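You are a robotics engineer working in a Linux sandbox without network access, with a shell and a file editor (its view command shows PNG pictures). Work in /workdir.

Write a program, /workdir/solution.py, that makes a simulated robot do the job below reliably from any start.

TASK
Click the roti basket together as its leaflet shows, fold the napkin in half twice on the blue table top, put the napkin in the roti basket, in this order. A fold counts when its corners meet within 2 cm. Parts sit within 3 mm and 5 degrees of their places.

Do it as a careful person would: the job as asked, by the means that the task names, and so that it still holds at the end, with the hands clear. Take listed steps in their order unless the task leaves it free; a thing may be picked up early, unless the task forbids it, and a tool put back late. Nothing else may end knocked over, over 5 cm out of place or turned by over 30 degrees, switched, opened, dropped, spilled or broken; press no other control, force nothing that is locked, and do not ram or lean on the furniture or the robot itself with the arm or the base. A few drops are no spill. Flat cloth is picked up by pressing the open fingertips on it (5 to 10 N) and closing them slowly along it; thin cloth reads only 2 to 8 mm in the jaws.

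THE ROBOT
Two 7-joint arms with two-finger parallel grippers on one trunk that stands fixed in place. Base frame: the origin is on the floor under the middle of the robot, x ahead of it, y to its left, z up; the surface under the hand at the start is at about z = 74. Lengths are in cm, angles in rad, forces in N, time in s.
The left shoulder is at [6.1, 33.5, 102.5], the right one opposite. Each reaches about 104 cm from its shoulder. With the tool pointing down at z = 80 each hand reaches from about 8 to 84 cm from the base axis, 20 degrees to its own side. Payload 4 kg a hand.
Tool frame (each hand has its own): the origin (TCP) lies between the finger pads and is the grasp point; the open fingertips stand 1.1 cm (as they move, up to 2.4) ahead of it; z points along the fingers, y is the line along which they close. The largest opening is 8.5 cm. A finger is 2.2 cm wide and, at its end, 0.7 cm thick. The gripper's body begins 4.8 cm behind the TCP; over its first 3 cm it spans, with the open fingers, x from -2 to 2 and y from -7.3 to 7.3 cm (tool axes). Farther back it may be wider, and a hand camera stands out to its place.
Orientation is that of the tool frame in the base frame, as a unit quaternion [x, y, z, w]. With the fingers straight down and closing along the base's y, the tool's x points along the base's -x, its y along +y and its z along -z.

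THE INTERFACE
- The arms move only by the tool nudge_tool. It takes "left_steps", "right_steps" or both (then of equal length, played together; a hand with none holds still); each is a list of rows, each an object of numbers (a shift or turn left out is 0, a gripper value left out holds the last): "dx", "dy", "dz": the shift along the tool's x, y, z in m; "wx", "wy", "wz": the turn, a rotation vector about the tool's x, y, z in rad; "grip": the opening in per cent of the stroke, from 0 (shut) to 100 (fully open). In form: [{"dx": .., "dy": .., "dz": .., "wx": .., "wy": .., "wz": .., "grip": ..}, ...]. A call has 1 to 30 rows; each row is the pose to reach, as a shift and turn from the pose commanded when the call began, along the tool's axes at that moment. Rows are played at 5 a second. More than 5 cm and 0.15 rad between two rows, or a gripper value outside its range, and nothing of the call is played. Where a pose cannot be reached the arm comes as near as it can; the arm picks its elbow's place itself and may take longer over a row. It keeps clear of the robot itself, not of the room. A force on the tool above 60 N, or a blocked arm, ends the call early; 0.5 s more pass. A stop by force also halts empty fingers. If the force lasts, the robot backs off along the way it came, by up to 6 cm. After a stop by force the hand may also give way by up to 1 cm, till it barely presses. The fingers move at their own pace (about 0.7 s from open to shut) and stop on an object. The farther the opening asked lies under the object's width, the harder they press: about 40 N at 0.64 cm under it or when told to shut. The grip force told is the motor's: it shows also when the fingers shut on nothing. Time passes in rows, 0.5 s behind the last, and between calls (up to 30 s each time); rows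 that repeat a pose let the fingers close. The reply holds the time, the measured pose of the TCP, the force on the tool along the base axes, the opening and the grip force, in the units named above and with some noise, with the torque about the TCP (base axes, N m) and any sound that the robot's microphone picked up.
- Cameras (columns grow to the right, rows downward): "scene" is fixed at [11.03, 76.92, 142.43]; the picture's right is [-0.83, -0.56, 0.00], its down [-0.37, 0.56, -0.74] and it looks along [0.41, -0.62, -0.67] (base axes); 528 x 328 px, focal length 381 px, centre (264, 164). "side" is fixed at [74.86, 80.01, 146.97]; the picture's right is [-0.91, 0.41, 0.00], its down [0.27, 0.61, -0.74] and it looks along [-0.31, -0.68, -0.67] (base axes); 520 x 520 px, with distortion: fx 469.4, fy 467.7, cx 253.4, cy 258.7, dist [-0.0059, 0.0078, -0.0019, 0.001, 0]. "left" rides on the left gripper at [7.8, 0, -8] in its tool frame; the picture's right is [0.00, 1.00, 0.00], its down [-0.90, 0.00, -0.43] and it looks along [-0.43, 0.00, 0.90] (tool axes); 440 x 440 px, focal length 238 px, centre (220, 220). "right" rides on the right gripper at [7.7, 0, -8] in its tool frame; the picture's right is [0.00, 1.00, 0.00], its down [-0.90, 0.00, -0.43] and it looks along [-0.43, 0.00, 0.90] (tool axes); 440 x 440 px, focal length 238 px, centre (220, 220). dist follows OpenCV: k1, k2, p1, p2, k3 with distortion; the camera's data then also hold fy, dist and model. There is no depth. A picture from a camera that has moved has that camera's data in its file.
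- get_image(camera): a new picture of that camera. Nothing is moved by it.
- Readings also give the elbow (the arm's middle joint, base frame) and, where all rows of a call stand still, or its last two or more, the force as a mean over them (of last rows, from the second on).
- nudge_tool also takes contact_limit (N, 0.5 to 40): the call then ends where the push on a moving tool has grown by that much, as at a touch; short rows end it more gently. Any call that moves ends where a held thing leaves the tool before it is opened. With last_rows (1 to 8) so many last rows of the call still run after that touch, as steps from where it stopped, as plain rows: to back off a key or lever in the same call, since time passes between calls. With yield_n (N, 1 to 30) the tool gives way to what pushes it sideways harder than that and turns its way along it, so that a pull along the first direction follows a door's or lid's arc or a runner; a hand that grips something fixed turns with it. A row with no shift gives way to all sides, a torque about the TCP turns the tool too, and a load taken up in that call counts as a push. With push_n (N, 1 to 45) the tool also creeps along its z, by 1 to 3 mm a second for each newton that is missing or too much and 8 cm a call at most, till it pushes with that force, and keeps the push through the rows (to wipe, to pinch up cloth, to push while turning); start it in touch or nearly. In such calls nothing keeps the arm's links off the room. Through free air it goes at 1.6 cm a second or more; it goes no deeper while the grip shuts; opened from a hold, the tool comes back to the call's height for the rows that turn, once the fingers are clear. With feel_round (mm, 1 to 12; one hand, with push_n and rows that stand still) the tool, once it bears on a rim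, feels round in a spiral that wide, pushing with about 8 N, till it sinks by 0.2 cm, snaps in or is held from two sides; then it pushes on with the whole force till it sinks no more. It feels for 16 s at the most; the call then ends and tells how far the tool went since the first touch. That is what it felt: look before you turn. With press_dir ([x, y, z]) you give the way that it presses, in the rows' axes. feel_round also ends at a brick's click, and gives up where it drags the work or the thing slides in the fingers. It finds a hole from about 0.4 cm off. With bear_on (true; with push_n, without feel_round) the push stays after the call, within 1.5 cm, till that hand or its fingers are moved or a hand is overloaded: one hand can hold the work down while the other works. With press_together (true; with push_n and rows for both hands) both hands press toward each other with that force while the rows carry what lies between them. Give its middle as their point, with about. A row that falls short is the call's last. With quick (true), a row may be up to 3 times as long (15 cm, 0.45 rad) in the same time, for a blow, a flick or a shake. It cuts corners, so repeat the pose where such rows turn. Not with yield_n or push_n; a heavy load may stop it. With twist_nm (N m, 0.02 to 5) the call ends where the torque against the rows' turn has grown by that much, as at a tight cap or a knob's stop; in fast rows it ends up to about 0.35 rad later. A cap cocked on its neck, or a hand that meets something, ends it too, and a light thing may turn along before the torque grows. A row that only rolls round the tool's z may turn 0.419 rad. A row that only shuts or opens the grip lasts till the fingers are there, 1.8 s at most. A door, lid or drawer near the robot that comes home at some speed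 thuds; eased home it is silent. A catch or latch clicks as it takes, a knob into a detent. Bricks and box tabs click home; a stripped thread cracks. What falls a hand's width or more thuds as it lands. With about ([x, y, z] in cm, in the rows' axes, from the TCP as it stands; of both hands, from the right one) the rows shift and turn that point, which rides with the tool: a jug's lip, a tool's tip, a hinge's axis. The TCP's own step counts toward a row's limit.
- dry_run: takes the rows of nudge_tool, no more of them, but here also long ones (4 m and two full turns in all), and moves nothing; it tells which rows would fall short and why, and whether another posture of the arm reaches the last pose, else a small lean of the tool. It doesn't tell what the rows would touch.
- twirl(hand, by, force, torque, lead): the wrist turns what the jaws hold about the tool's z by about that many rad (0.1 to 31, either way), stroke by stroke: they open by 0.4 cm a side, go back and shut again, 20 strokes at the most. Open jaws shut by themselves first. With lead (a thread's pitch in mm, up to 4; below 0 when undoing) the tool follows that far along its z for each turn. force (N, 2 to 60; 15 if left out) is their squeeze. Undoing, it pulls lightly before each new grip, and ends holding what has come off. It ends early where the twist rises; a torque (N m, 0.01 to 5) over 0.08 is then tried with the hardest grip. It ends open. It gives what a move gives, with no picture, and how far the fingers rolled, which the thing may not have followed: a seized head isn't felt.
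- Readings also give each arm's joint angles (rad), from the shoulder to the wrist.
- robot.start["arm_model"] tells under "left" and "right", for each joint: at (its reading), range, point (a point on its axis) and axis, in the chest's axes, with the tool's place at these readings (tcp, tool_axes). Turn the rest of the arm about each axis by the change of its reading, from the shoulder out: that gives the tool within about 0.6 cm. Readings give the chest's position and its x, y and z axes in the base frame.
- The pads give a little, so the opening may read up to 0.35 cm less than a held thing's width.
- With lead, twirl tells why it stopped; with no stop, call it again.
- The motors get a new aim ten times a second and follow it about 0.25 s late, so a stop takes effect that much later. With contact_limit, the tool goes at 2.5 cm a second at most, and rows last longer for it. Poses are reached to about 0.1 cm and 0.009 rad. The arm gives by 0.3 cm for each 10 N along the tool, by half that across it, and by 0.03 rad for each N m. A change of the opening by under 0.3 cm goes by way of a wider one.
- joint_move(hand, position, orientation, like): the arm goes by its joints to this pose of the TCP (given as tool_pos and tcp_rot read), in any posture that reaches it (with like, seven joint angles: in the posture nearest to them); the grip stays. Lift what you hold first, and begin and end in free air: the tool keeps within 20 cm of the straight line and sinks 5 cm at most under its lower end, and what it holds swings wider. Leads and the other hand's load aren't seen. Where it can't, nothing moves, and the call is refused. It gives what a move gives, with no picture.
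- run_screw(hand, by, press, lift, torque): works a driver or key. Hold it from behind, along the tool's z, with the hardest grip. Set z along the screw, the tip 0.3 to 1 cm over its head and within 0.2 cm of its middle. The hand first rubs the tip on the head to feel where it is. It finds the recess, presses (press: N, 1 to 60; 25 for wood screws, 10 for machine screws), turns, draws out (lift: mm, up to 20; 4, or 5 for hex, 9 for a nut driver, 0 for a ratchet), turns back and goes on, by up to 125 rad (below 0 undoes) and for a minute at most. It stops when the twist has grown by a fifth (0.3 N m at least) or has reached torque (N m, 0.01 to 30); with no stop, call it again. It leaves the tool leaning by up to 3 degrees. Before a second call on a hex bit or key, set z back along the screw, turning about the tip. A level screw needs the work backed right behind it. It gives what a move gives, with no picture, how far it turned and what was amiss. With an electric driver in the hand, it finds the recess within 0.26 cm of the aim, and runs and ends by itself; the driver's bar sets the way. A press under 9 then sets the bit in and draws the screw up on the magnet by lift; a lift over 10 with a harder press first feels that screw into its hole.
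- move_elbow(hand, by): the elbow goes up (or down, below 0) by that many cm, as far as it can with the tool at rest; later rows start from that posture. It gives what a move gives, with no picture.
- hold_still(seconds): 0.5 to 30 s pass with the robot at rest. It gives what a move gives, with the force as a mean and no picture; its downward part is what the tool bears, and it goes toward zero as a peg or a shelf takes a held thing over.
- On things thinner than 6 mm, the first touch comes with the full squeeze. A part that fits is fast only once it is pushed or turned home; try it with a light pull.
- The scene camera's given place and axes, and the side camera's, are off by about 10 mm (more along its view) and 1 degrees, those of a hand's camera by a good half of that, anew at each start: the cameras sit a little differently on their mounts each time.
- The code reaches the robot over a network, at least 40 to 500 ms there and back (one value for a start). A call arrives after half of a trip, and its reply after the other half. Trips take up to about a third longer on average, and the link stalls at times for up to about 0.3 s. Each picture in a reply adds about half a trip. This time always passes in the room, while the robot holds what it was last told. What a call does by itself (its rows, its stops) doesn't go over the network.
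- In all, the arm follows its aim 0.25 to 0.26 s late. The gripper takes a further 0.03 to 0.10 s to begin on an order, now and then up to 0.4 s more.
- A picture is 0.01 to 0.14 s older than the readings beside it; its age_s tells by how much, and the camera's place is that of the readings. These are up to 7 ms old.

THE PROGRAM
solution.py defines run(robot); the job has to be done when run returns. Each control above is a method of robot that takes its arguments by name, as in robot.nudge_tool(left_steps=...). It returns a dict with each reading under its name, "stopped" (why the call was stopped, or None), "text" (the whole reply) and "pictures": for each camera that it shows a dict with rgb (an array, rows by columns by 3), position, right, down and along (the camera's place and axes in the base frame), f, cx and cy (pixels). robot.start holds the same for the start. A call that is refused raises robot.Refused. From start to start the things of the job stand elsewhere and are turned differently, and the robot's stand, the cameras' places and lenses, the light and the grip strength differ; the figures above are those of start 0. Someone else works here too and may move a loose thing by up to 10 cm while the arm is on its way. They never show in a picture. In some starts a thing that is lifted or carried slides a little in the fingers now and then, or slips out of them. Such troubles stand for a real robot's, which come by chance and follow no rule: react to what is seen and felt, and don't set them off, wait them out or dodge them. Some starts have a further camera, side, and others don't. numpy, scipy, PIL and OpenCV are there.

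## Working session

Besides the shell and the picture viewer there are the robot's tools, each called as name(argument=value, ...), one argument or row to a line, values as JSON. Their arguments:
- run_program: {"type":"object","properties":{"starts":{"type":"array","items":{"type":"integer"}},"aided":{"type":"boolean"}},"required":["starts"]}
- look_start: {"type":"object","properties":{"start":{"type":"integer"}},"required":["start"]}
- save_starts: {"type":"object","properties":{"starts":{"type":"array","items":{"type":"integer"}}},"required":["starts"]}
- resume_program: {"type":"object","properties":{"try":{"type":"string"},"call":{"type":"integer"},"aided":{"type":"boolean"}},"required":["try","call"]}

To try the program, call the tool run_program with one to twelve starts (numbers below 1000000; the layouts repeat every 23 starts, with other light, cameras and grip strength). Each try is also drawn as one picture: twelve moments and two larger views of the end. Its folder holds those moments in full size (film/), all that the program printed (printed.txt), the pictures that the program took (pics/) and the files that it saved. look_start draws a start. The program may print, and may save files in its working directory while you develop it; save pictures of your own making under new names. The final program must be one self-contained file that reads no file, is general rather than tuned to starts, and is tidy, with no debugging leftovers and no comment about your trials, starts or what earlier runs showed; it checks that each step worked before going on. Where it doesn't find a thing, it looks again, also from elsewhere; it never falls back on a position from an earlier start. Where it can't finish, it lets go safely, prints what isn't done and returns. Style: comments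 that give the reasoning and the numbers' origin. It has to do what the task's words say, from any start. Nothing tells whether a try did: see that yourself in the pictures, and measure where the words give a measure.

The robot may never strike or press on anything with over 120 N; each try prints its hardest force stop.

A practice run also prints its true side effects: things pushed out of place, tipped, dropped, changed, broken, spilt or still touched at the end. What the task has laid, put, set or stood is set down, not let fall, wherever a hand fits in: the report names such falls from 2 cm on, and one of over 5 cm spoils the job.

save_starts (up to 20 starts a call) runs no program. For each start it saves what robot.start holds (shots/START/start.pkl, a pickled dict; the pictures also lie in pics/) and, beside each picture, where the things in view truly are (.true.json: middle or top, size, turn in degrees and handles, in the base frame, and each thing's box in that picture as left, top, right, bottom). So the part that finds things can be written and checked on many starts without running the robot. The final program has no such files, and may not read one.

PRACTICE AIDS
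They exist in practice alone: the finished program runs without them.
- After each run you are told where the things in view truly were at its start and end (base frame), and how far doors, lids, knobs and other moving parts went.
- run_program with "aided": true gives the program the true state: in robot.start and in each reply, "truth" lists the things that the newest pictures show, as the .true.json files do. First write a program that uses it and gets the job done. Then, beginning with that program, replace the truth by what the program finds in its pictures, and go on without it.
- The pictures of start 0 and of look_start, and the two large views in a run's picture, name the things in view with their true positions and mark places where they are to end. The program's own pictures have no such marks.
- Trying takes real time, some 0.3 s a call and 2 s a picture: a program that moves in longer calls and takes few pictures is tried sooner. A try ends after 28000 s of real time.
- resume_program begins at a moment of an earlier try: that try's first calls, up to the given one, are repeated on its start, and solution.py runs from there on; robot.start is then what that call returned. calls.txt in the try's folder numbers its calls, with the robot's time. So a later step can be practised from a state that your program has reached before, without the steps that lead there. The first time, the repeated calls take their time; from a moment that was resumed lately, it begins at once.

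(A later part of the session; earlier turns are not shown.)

```bash
cd /workdir; cat p1_motion.py p5_cloth.py p6_main.py
```

```text
import itertools
from collections import namedtuple

import cv2
import numpy as np
from scipy.optimize import least_squares
from scipy.spatial.transform import Rotation

HANDS = ("left", "right")
UP = np.array([0.0, 0.0, 1.0])
TABLE = 74.0            # height of the table top, from the task sheet
TIP = 2.42              # nearly shut fingertips ahead of the TCP, by touch
STROKE = 8.53           # opening at grip 100
ROW_SHIFT = 4.5         # a row may shift 5 cm and turn 0.15 rad
ROW_TURN = 0.14
REACH = 72.0            # shoulder to wrist: 73.5 stretched, less a reserve
CAMERA = np.array([7.7, 0, -8])     # a hand's camera in the tool's frame,
SIGHT = np.array([-0.43, 0, 0.9])   # and the way it looks
CRUISE = 91.0           # the open fingers then clear the basket's handles


class Trouble(Exception):
    """A step did not work."""


class Mishap(Trouble):
    """A thing is not where it was thought to be; a new look may mend that."""


# ------------------------------------------------------------------ geometry

def unit(v):
    return np.asarray(v, float) / np.linalg.norm(v)


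def heading(degrees):
    a = np.radians(degrees)
    return np.array([np.cos(a), np.sin(a), 0.0])


def azimuth(v):
    return np.degrees(np.arctan2(v[1], v[0]))


def wrap(degrees, period=360.0):
    return (degrees + period / 2) % period - period / 2


def turn(axis, degrees):
    return Rotation.from_rotvec(unit(axis) * np.radians(degrees)).as_matrix()


def at_height(p, z):
    return np.array([p[0], p[1], z])


def down(side, lean=0.0, toward=None):
    """Tool axes with the fingers down and the camera on the azimuth `side`.

    The fingers then swing by `lean` degrees to the azimuth `toward`, which is
    the camera's side if left out."""
    x = heading(side)
    axes = np.column_stack([x, np.cross(-UP, x), -UP])
    way = x if toward is None else heading(toward)
    return turn(np.cross(way, UP), lean) @ axes


class Pose:
    """A place `p` and axes `R`; a @ b is b, given in a's frame."""

    def __init__(self, p, R):
        self.p, self.R = np.array(p, float), np.array(R, float)

    def __matmul__(self, other):
        return Pose(self.point(other.p), self.R @ other.R)

    def point(self, local):
        return self.p + np.asarray(local, float) @ self.R.T

    def local(self, point):
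        return (np.asarray(point, float) - self.p) @ self.R

    def inverse(self):
        return Pose(-self.p @ self.R, self.R.T)

    def shifted(self, by):
        return Pose(self.p + by, self.R)

    def backed(self, cm):
        return self.shifted(-cm * self.R[:, 2])

    @property
    def yaw(self):
        return azimuth(self.R[:, 0])


def flat(x, y, yaw, z=TABLE):
    return Pose([x, y, z], turn(UP, yaw))


def tip_ahead(opening):
    """The fingertips draw back as the fingers open (measured by touch)."""
    return np.interp(opening, [1.7, 3.0, 5.1, STROKE], [TIP, 2.35, 2.06, 1.08])


def tips_at(point, axes):
    return Pose(point, axes).backed(TIP)


def between(a, b, step=ROW_SHIFT, extra_turns=0, rows=1):
    """Poses on the straight way from a to b. The tool's z swings the short
    way; the roll about it can take whole turns more or less."""
    normal = np.cross(a.R[:, 2], b.R[:, 2])
    sine = np.linalg.norm(normal)
    swing = normal / max(sine, 1e-9) * np.arctan2(sine, a.R[:, 2] @ b.R[:, 2])
    swung = Rotation.from_rotvec(swing).as_matrix() @ a.R
    roll = Rotation.from_matrix(swung.T @ b.R).as_rotvec()[2]
    roll += 2 * np.pi * extra_turns
    count = max(rows, np.linalg.norm(b.p - a.p) / step,
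                np.hypot(np.linalg.norm(swing), roll) / ROW_TURN)
    count = int(np.ceil(count))
    return [Pose(a.p + (b.p - a.p) * f,
                 Rotation.from_rotvec(swing * f).as_matrix() @ a.R
                 @ Rotation.from_rotvec([0, 0, roll * f]).as_matrix())
            for f in np.arange(1, count + 1) / count]


# ---------------------------------------------------------------------- arms

class Arms:
    """Moves the hands to poses in the base frame."""

    def __init__(self, robot):
        self.robot = robot
        self.reply = robot.start
        self.snaps = 0      # how many times a part was heard to snap in
        self.aim = {hand: self.pose(hand) for hand in HANDS}
        self.shoulder, self.roll_sign = {}, {}
        for hand in HANDS:
            model = robot.start["arm_model"][hand]
            joint = np.array(model["point"])
            self.shoulder[hand] = joint[1] + robot.start["chest position"]
            self.upper_arm = np.linalg.norm(joint[3] - joint[1])
            self.forearm = np.linalg.norm(joint[5] - joint[3])
            self.hand_length = np.linalg.norm(model["tcp"] - joint[5])
            # The right arm counts its last joint the other way round.
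            self.roll_sign[hand] = np.sign(np.dot(model["axis"][6], -UP))

    def pose(self, hand):
        axes = Rotation.from_quat(self.reply[hand + "_tcp_rot"]).as_matrix()
        return Pose(self.reply[hand + "_tool_pos"], axes)

    def opening(self, hand):
        return self.reply[hand + "_opening"]

    def posture(self, hand, pose):
        """Shoulder-to-wrist distance, wrist bend and wrist roll (degrees) of
        the arm at this pose, with the elbow straight up."""
        wrist = pose.backed(self.hand_length).p
        span = np.linalg.norm(wrist - self.shoulder[hand])
        along = (wrist - self.shoulder[hand]) / span
        a, b = self.upper_arm, self.forearm
        d = np.clip(span, a - b + 0.1, a + b - 0.1)
        foot = (a * a - b * b + d * d) / (2 * d)
        rise = unit(UP - along * along[2]) * np.sqrt(a * a - foot * foot)
        fore = unit((d - foot) * along - rise) @ pose.R
        return span, np.degrees(np.arccos(fore[2])), -azimuth(fore)

    def strain(self, hand, pose):
        """Near 0 for an easy pose, over 1 for one at the arm's limits."""
        span, bend, roll = self.posture(hand, pose)
        # The elbow folds to 24 cm, the wrist bends 117 and rolls 175 degrees;
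        # past 150 the arm swings its elbow far out to spare the wrist.
        # A nearly straight wrist has to spin fast for a small move.
        return max((span - REACH + 6) / 6, (31 - span) / 5, (bend - 102) / 12,
                   (25 - bend) / 18, (abs(roll) - 110) / 45, 0.0)

    def unwind(self, hand, pose):
        """Goes by the joints to a pose in free air, ending elbow up."""
        span, bend, roll = self.posture(hand, pose)
        way = azimuth(pose.backed(self.hand_length).p - self.shoulder[hand])
        sign = self.roll_sign[hand]
        like = np.radians([-sign * way, 35, 0, 75, 0, bend, sign * roll])
        self.reply = self.robot.joint_move(
            hand=hand, position=pose.p.tolist(), like=like.tolist(),
            orientation=Rotation.from_matrix(pose.R).as_quat().tolist())
        self.aim[hand] = self.pose(hand)

    def route(self, hand, goals, step=ROW_SHIFT):
        """Poses through the goals, rolling the way that the wrist can go."""
        here = self.pose(hand)
        joint = self.reply[hand + "_joint angles"][6] * self.roll_sign[hand]
        roll = np.degrees(joint)
        roll += wrap(self.posture(hand, here)[2] - roll)
        poses = []
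        for goal in goals:
            for pose in between(here, goal):
                roll += wrap(self.posture(hand, pose)[2] - roll)
            # A little overwinding is better than a whole turn on a short way.
            turns = -round(roll / 360) if abs(roll) > 190 else 0
            poses += between(here, goal, step, turns)
            here, roll = goal, roll + 360 * turns
        return poses

    def nudge(self, **arguments):
        self.reply = self.robot.nudge_tool(**arguments)
        self.aim = {hand: self.pose(hand) for hand in HANDS}
        self.snaps += any("heard" in line and "snap" in line
                          for line in self.reply["text"].splitlines())

    def play(self, paths, grip=None, **options):
        """Runs the hands through lists of poses of equal length. Returns
        whether they got to the end."""
        count = len(next(iter(paths.values())))
        done = 0
        while done < count:
            # 21 rows turn less than half a turn, so no rotation vector flips.
            batch = min(21, count - done)
            starts = {hand: self.aim[hand] for hand in paths}
            lead = max(len(between(starts[h], paths[h][done])) for h in paths)
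            if lead > 1:
                batch = 1
            steps, ends = {}, {}
            for hand, start in starts.items():
                poses = between(start, paths[hand][done], rows=lead)
                poses = (poses + paths[hand][done + 1:done + batch])[:21]
                steps[hand + "_steps"] = [self.row(start, pose, grip)
                                          for pose in poses]
                ends[hand] = poses[-1]
            self.nudge(**steps, **options)
            if self.reply["stopped"] or "out of reach" in self.reply["text"]:
                return False
            # Rows count from the commanded pose, which each move misses anew
            # by about 0.05 cm. So the readings correct it only by a quarter.
            for hand, end in ends.items():
                told = self.pose(hand)
                if np.linalg.norm(told.p - end.p) < 0.25 and "push_n" not in options:
                    self.aim[hand] = between(end, told, rows=4)[0]
            done += batch if lead <= 21 else 0
        return True

    @staticmethod
    def row(start, pose, grip):
        step = start.inverse() @ pose
        numbers = [*step.p / 100, *Rotation.from_matrix(step.R).as_rotvec()]
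        row = dict(zip(("dx", "dy", "dz", "wx", "wy", "wz"), map(float, numbers)))
        if grip is not None:
            row["grip"] = float(min(100, 100 * grip / STROKE))
        return row

    def move(self, hand, *goals, step=ROW_SHIFT, **options):
        return self.play({hand: self.route(hand, goals, step)}, **options)

    def move_both(self, goals, step=ROW_SHIFT, **options):
        """Straight to the goals, all hands in the same time."""
        rows = max(len(between(self.pose(h), g, step)) for h, g in goals.items())
        return self.play({h: between(self.pose(h), g, step, rows=rows)
                          for h, g in goals.items()}, **options)

    def grip(self, hands, opening):
        row = {"grip": float(min(100, 100 * opening / STROKE))}
        aim = self.aim
        self.nudge(**{hand + "_steps": [row] for hand in hands})
        if not self.reply["stopped"]:
            self.aim = aim

    def go(self, hand, *goals, **options):
        """A move through free air, which has to succeed."""
        if not self.move(hand, *goals, **options):
            self.fail(hand)

    def fail(self, hand):
        why = self.reply["stopped"] or "the pose is out of reach"
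        if "left the tool" in why:
            raise Mishap("it slipped out of the fingers")
        raise Trouble(f"the {hand} hand did not get there: {why}")

    def travel(self, hand, goal, grip=None):
        """To a pose by way of the air above the things. The hand backs along
        its fingers, or rises and rights itself if that is easier on the arm."""
        def raised(pose):
            if pose.p[2] >= CRUISE:
                return pose
            return min(pose.backed((pose.p[2] - CRUISE) / pose.R[2, 2]),
                       Pose(at_height(pose.p, CRUISE), down(pose.yaw)),
                       key=lambda way: max(0.85, self.strain(hand, way)))

        there = self.move(hand, raised(self.pose(hand)), raised(goal), goal, grip=grip)
        if self.reply["stopped"]:
            self.fail(hand)
        # The arm may have drifted into a posture that doesn't reach the goal,
        # or flipped its shoulder over, whose first joint then soon runs out.
        if not there or self.reply[hand + "_joint angles"][1] < -0.4:
            self.go(hand, raised(self.pose(hand)))
            self.unwind(hand, raised(goal).backed(5))
            self.go(hand, goal, grip=grip)


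# --------------------------------------------------------------------- cloth

# The napkin is folded square to the robot: first toward it, then to its left.
NEAR, LEFT = heading(180), heading(90)
DIAGONAL = unit(LEFT - NEAR)    # from the folded napkin's closed corner inward
SCOOP_LEAN = 10
INSET = 3.7     # how far inside the edges the hands pinch; nearer, the edge curls
BITE = 4.1      # cloth between the fingertips; under 3.8 cm it may not buckle


def polyline(knots, steps):
    """Points along straight lines through the knots, the first left out, with
    no number changing by more than its step."""
    knots = np.array(knots, float)
    return np.vstack([np.linspace(a, b, 2 + int(max(abs(b - a) / steps)))[1:]
                      for a, b in zip(knots, knots[1:])])


def cloth_points(view, middle, half, z):
    """The piece of cloth in the square about `middle`, as points on level z."""
    points = lattice(at_height(middle, z), half, 0.1)
    seen = view.sample(view.colour["tan"] + view.colour["pale"], points) > 0.5
    seen = cv2.morphologyEx(seen.astype(np.uint8), cv2.MORPH_OPEN, np.ones((3, 3)))
    # A plain pale thing next to the cloth has no orange checks near it.
    checks = (view.sample(view.colour["tan"], points) > 0.5).astype(np.uint8)
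    near_checks = cv2.dilate(cv2.erode(checks, np.ones((3, 3))), np.ones((41, 41)))
    points = points[largest_patch(seen & near_checks > 0)]
    if len(points) < 8000:
        raise Mishap("the napkin is not where it was")
    return points


def outermost(points, way):
    return points[np.argmax(points @ way)]


def chord(points, through, way):
    """Where the line through a point along `way` enters and leaves the cloth."""
    offsets = points - through
    strip = offsets[abs(offsets @ np.cross(way, UP)) < 1] @ way
    return through + np.outer(np.percentile(strip, (0.3, 99.7)), way)


def both_ends(middle, yaw, reaches):
    """The hands on a line with this heading, their cameras outward."""
    return {hand: tips_at(middle + reach * heading(yaw + side), down(yaw + side))
            for hand, side, reach in zip(HANDS, (0, 180), reaches)}


class Folding:
    """Folds the napkin and puts it in the basket. Limp cloth slips off when it
    is held by its edges, so it is always held by a crease."""

    def __init__(self, scene):
        self.scene, self.arms = scene, scene.arms

    def pinch(self, tools, width, force, drift=(0, 0, 0), ease=0.0):
        """Sets the open fingertips on the cloth and closes them slowly along it.
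        The tool shifts by `drift`, in its axes, for each cm that they close.
        From the opening `ease` on they stop pressing."""
        arms, here = self.arms, flat(0, 0, 0, 0)

        def together(rows, **options):
            arms.nudge(**{hand + "_steps": rows for hand in tools}, **options)

        def closing(start, end):
            widths = np.r_[start, np.linspace(start, end, 2 + int((start - end) / 0.38)), end]
            # The fingers follow their orders about one row late.
            return [arms.row(here, here.shifted((start - was) * np.array(drift)), now)
                    for was, now in zip(widths, widths[1:])]

        for height, step in ((5, ROW_SHIFT), (0.8, 1.5)):
            goals = {hand: tool.shifted(height * UP) for hand, tool in tools.items()}
            if not arms.move_both(goals, step, grip=width):
                arms.fail(" or the ".join(tools))
        together([{}] * 8, push_n=force)
        together(closing(width, ease), push_n=force)
        if ease:
            together([arms.row(here, here.backed(0.35), None)])
            together(closing(ease, 0))
        together([{}] * 2)
        self.check_hold(tools)

    def check_hold(self, hands):
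        """A crease reads 0.15 cm or more in the fingers."""
        if any(self.arms.opening(hand) < 0.1 for hand in hands):
            raise Mishap("the fingers have no hold of the napkin")

    def carry(self, paths):
        if not self.arms.play(paths):
            self.arms.fail(" or the ".join(paths))
        self.check_hold(paths)

    def retried(self, take):
        """A pinch that comes up empty leaves the cloth lying, so it is tried
        again after a new look."""
        arms = self.arms
        for _ in range(3):
            try:
                return take()
            except Mishap as mishap:
                print(f"{mishap}; looking again")
                low = [hand for hand in HANDS if arms.pose(hand).p[2] < TABLE + 5]
                if low:
                    arms.grip(low, BITE)
                    arms.move_both({hand: arms.pose(hand).shifted(6 * UP) for hand in low}, 1.5)
        raise Trouble("the napkin could not be picked up")

    def middle_line(self):
        """The flat napkin's middle, and the places for the left and the right
        hand. Its edges are not straight, so these are measured from the edges
        next to them."""
        scene = self.scene
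        square = scene.loose[NAPKIN][0]
        view = scene.look_down("right", square.p, 36)
        square = search(view, NAPKIN, square.p, 11)[0][1]
        points = cloth_points(view, square.p, 18, square.p[2])
        scene.loose[NAPKIN] = [square]
        yaw = wrap(square.yaw, 90)
        corners = [outermost(points, heading(yaw + way)) for way in (45, 135, 225, 315)]
        sides = np.linalg.norm(corners - np.roll(corners, 1, 0), axis=1)
        if abs(sides - 2 * NAPKIN.half[0]).max() > 2.5:
            raise Trouble("the napkin does not lie flat")
        middle, across = np.mean(corners, 0), heading(yaw + 90)
        ends = chord(points, middle, -across) - np.outer((INSET, -INSET), across)
        return middle, *(chord(points, end, heading(yaw)).mean(0) for end in ends)

    def take_middle(self):
        """Pinches both ends of the middle line. Returns its middle, its heading
        and how far the hands are from the middle."""
        middle, left, right = self.middle_line()
        across = unit(left - right)
        reaches = np.array([(left - middle) @ across, (middle - right) @ across])
        middle, yaw = right + reaches[1] * across, azimuth(across)
        for hand in HANDS[::-1]:
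            self.arms.travel(hand, both_ends(middle + 9 * UP, yaw, reaches)[hand], BITE)
        # Once the ridge stands, pressing fingers would only crumple it.
        self.pinch(both_ends(middle, yaw, reaches), BITE, 7, ease=2.3)
        return middle, yaw, reaches

    def fold_once(self, crease):
        """Both hands lift the middle line till the halves hang side by side,
        then draw them down flat, with the crease's middle at `crease`. The
        right hand keeps its hold; returns how far from the middle that is."""
        arms = self.arms
        middle, yaw, reaches = self.retried(self.take_middle)
        # Half the napkin hangs 13 cm from the fingers; 21 cm lays it out straight.
        hanging = at_height(crease - 21 * NEAR, middle[2] + 17)
        risen = at_height(middle + 0.77 * (hanging - middle), hanging[2])
        knots = [(*middle, yaw), (*risen, 90), (*hanging, 90)]
        for way in (polyline(knots, (1.2, 1.2, 1.2, 3)),
                    polyline([knots[-1], (*crease[:2], middle[2] + 0.6, 90)], 0.85)):
            poses = [both_ends(knot[:3], knot[3], reaches - 0.1) for knot in way]
            self.carry({hand: [pose[hand] for pose in poses] for hand in HANDS})
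        tool = arms.pose("left")
        arms.play({"left": [tool] * 3}, grip=2.1)
        arms.go("left", tool.shifted(3 * NEAR + 2.5 * UP), step=0.7)
        arms.go("left", tool.shifted(3 * NEAR + 10 * UP), step=2)
        self.scene.park("left")
        return reaches[1]

    def fold_again(self, crease, half):
        """The right hand takes its end of the crease in a half circle to the
        other end, round the far side. The half that it leads rolls over in a
        cone, so both layers stay held."""
        arms, hand = self.arms, "right"

        def on_circle(angle, z):
            # The crease rises from the table by about 1.6 cm with no more length.
            radius = np.sqrt(half ** 2 - max(0, z - 1.6) ** 2)
            return tips_at(crease + radius * heading(angle - 90) + z * UP, down(angle - 90))

        knots = [(0, 0.7), (15, 4), (45, 6), (135, 6), (163, 4), (178, 1.6)]
        self.carry({hand: [on_circle(*knot) for knot in polyline(knots, (6, 1.5))]})
        end = on_circle(*knots[-1])

        def beside(near, z):
            return end.shifted(near * NEAR + (z - 1.6) * UP)

        arms.play({hand: [end] * 2}, grip=1.5)
        arms.go(hand, beside(0.5, 3), beside(1, 6), step=0.8)
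        # The pinched ridge stands up and holds the top layer back. Shut fingers
        # press it over and draw it a little toward the robot.
        arms.go(hand, beside(-1, 5), grip=0)
        arms.go(hand, beside(-0.5, 2.5), beside(1.3, 1.0), step=0.6)
        arms.nudge(right_steps=[{}] * 8, push_n=3)
        arms.move(hand, arms.pose(hand).shifted(1.2 * NEAR), step=0.21, push_n=2)
        arms.go(hand, arms.pose(hand).shifted(6 * UP), step=1.5)

    def fold(self, crease):
        self.fold_again(crease, self.fold_once(crease))
        self.scene.loose[NAPKIN] = [flat(*(crease + 7 * (LEFT - NEAR))[:2], 0)]

    def scoop(self):
        """Takes all layers by the closed corner. One finger pins them, while the
        other one, which is lower, comes in along the table from 1 cm outside."""
        middle, inward, lean = self.scene.loose[NAPKIN][0].p, DIAGONAL, SCOOP_LEAN
        view = self.scene.look_down("right", middle, 28)
        corner = outermost(cloth_points(view, middle, 14, TABLE + 0.4), -inward)
        axes = down(azimuth(inward) - 90, lean, azimuth(inward))
        sine, cosine = np.sin(np.radians(lean)), np.cos(np.radians(lean))
        width, across = (BITE + 1) / cosine, cosine * inward + sine * UP
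        tips = at_height(corner - inward, TABLE + 0.7 * sine) + width / 2 * across
        drift = (0, (cosine ** 2 - 0.5) * (across @ axes[:, 1]), 0.1)
        tool = Pose(tips, axes).backed(tip_ahead(width))
        self.arms.travel("right", tool.shifted(7 * UP), width)
        self.pinch({"right": tool.shifted(0.4 * UP)}, width, 6, drift)

    def put_in(self):
        """Draws the napkin by its closed corner over the rim. The layers would
        fan out if it hung free or went round a bend, so it trails straight
        behind the hand, 30 degrees askew to fit in the basket."""
        arms, scene, hand = self.arms, self.scene, "right"
        scene.locate(scene.hide_seated(scene.look_down(hand, scene.basket.p, 30)), BASKET, scene.basket)
        self.retried(self.scoop)
        start = at_height(arms.pose(hand).point([0, 0, TIP]), TABLE)
        first, last = azimuth(DIAGONAL), 120 + wrap(scene.basket.yaw, 180)

        def tool(point, z, trail=last, lean=0):
            return tips_at(point + z * UP, down(trail - 90, lean, trail))

        def before(cm):
            return at_height(scene.basket.p, TABLE) + cm * heading(last)

        # 9.5 cm up, the cloth clears the trim and its end still drags.
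        self.carry({hand: arms.route(hand, [
            tool(start - DIAGONAL, 2.5, first, SCOOP_LEAN),
            tool((start + before(17)) / 2, 7.5, (first + 2 * last) / 3, SCOOP_LEAN / 2),
            tool(before(17), 9), tool(before(12), 9.5)], 1.2)})
        end = tool(before(-8), 3.7)
        self.carry({hand: arms.route(hand, [tool(before(3), 9.5), tool(before(-4.5), 6), end], 1.1)})
        arms.play({hand: [end] * 2}, grip=2.5)
        arms.go(hand, end.backed(3), tool(before(-3), 16), step=1)
        points = cloth_points(scene.look_down(hand, scene.basket.p, 30), scene.basket.p, 22, TABLE + 3)
        if abs(scene.basket.local(points)[:, :2]).max() > 11.5:
            raise Trouble("the napkin hangs over the basket's rim")


# ----------------------------------------------------------------------- job

def places(scene):
    """Where the middle of the napkin's first crease is to lie: near the table's
    edge and clear of the holder. And the basket's place: beside the flat
    napkin, in line with the way that the folded one is drawn."""
    napkin = scene.loose[NAPKIN][0]
    x = max(39, scene.near_edge + 6.5)
    y = min(8 - 0.8 * (x - 39), scene.loose[HOLDER][0].p[1] - 19)
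    basket_y = min(y - 34, napkin.point(NAPKIN.box)[:, 1].min() - 13.5)
    return np.array([x, y, TABLE]), flat(x + 0.34 * (y - basket_y), basket_y, -7)


def withdraw(scene):
    """Sets down whatever the hands hold, and takes them clear."""
    arms = scene.arms
    for hand in HANDS:
        try:
            if 0.1 < arms.opening(hand) < 1.4:
                tool = arms.pose(hand)
                arms.move(hand, Pose(at_height(tool.p, TABLE + TIP), tool.R), step=0.4, contact_limit=2)
                arms.grip([hand], 2.5)
                arms.move(hand, arms.pose(hand).backed(5), step=1.5)
            if scene.right_end is not None:
                scene.park(hand)
        except (Trouble, arms.robot.Refused) as trouble:
            print(trouble)


def run(robot):
    scene = Scene(Arms(robot))
    assembly, folding = Assembly(scene), Folding(scene)
    steps = [("finding the things", scene.first_look),
             ("the grids", lambda: assembly.install(GRIDS)),
             ("the trims", lambda: assembly.install(TRIMS)),
             ("setting the basket ready", lambda: assembly.move_basket(places(scene)[1])),
             ("the handles", lambda: assembly.install(HANDLES)),
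             ("folding the napkin", lambda: folding.fold(places(scene)[0])),
             ("putting the napkin in the basket", folding.put_in)]
    try:
        while steps:
            steps[0][1]()
            steps.pop(0)
    except (Trouble, robot.Refused) as trouble:
        print(f"Stopped, as {trouble}. Not done: {', '.join(name for name, _ in steps)}.")
    withdraw(scene)
```

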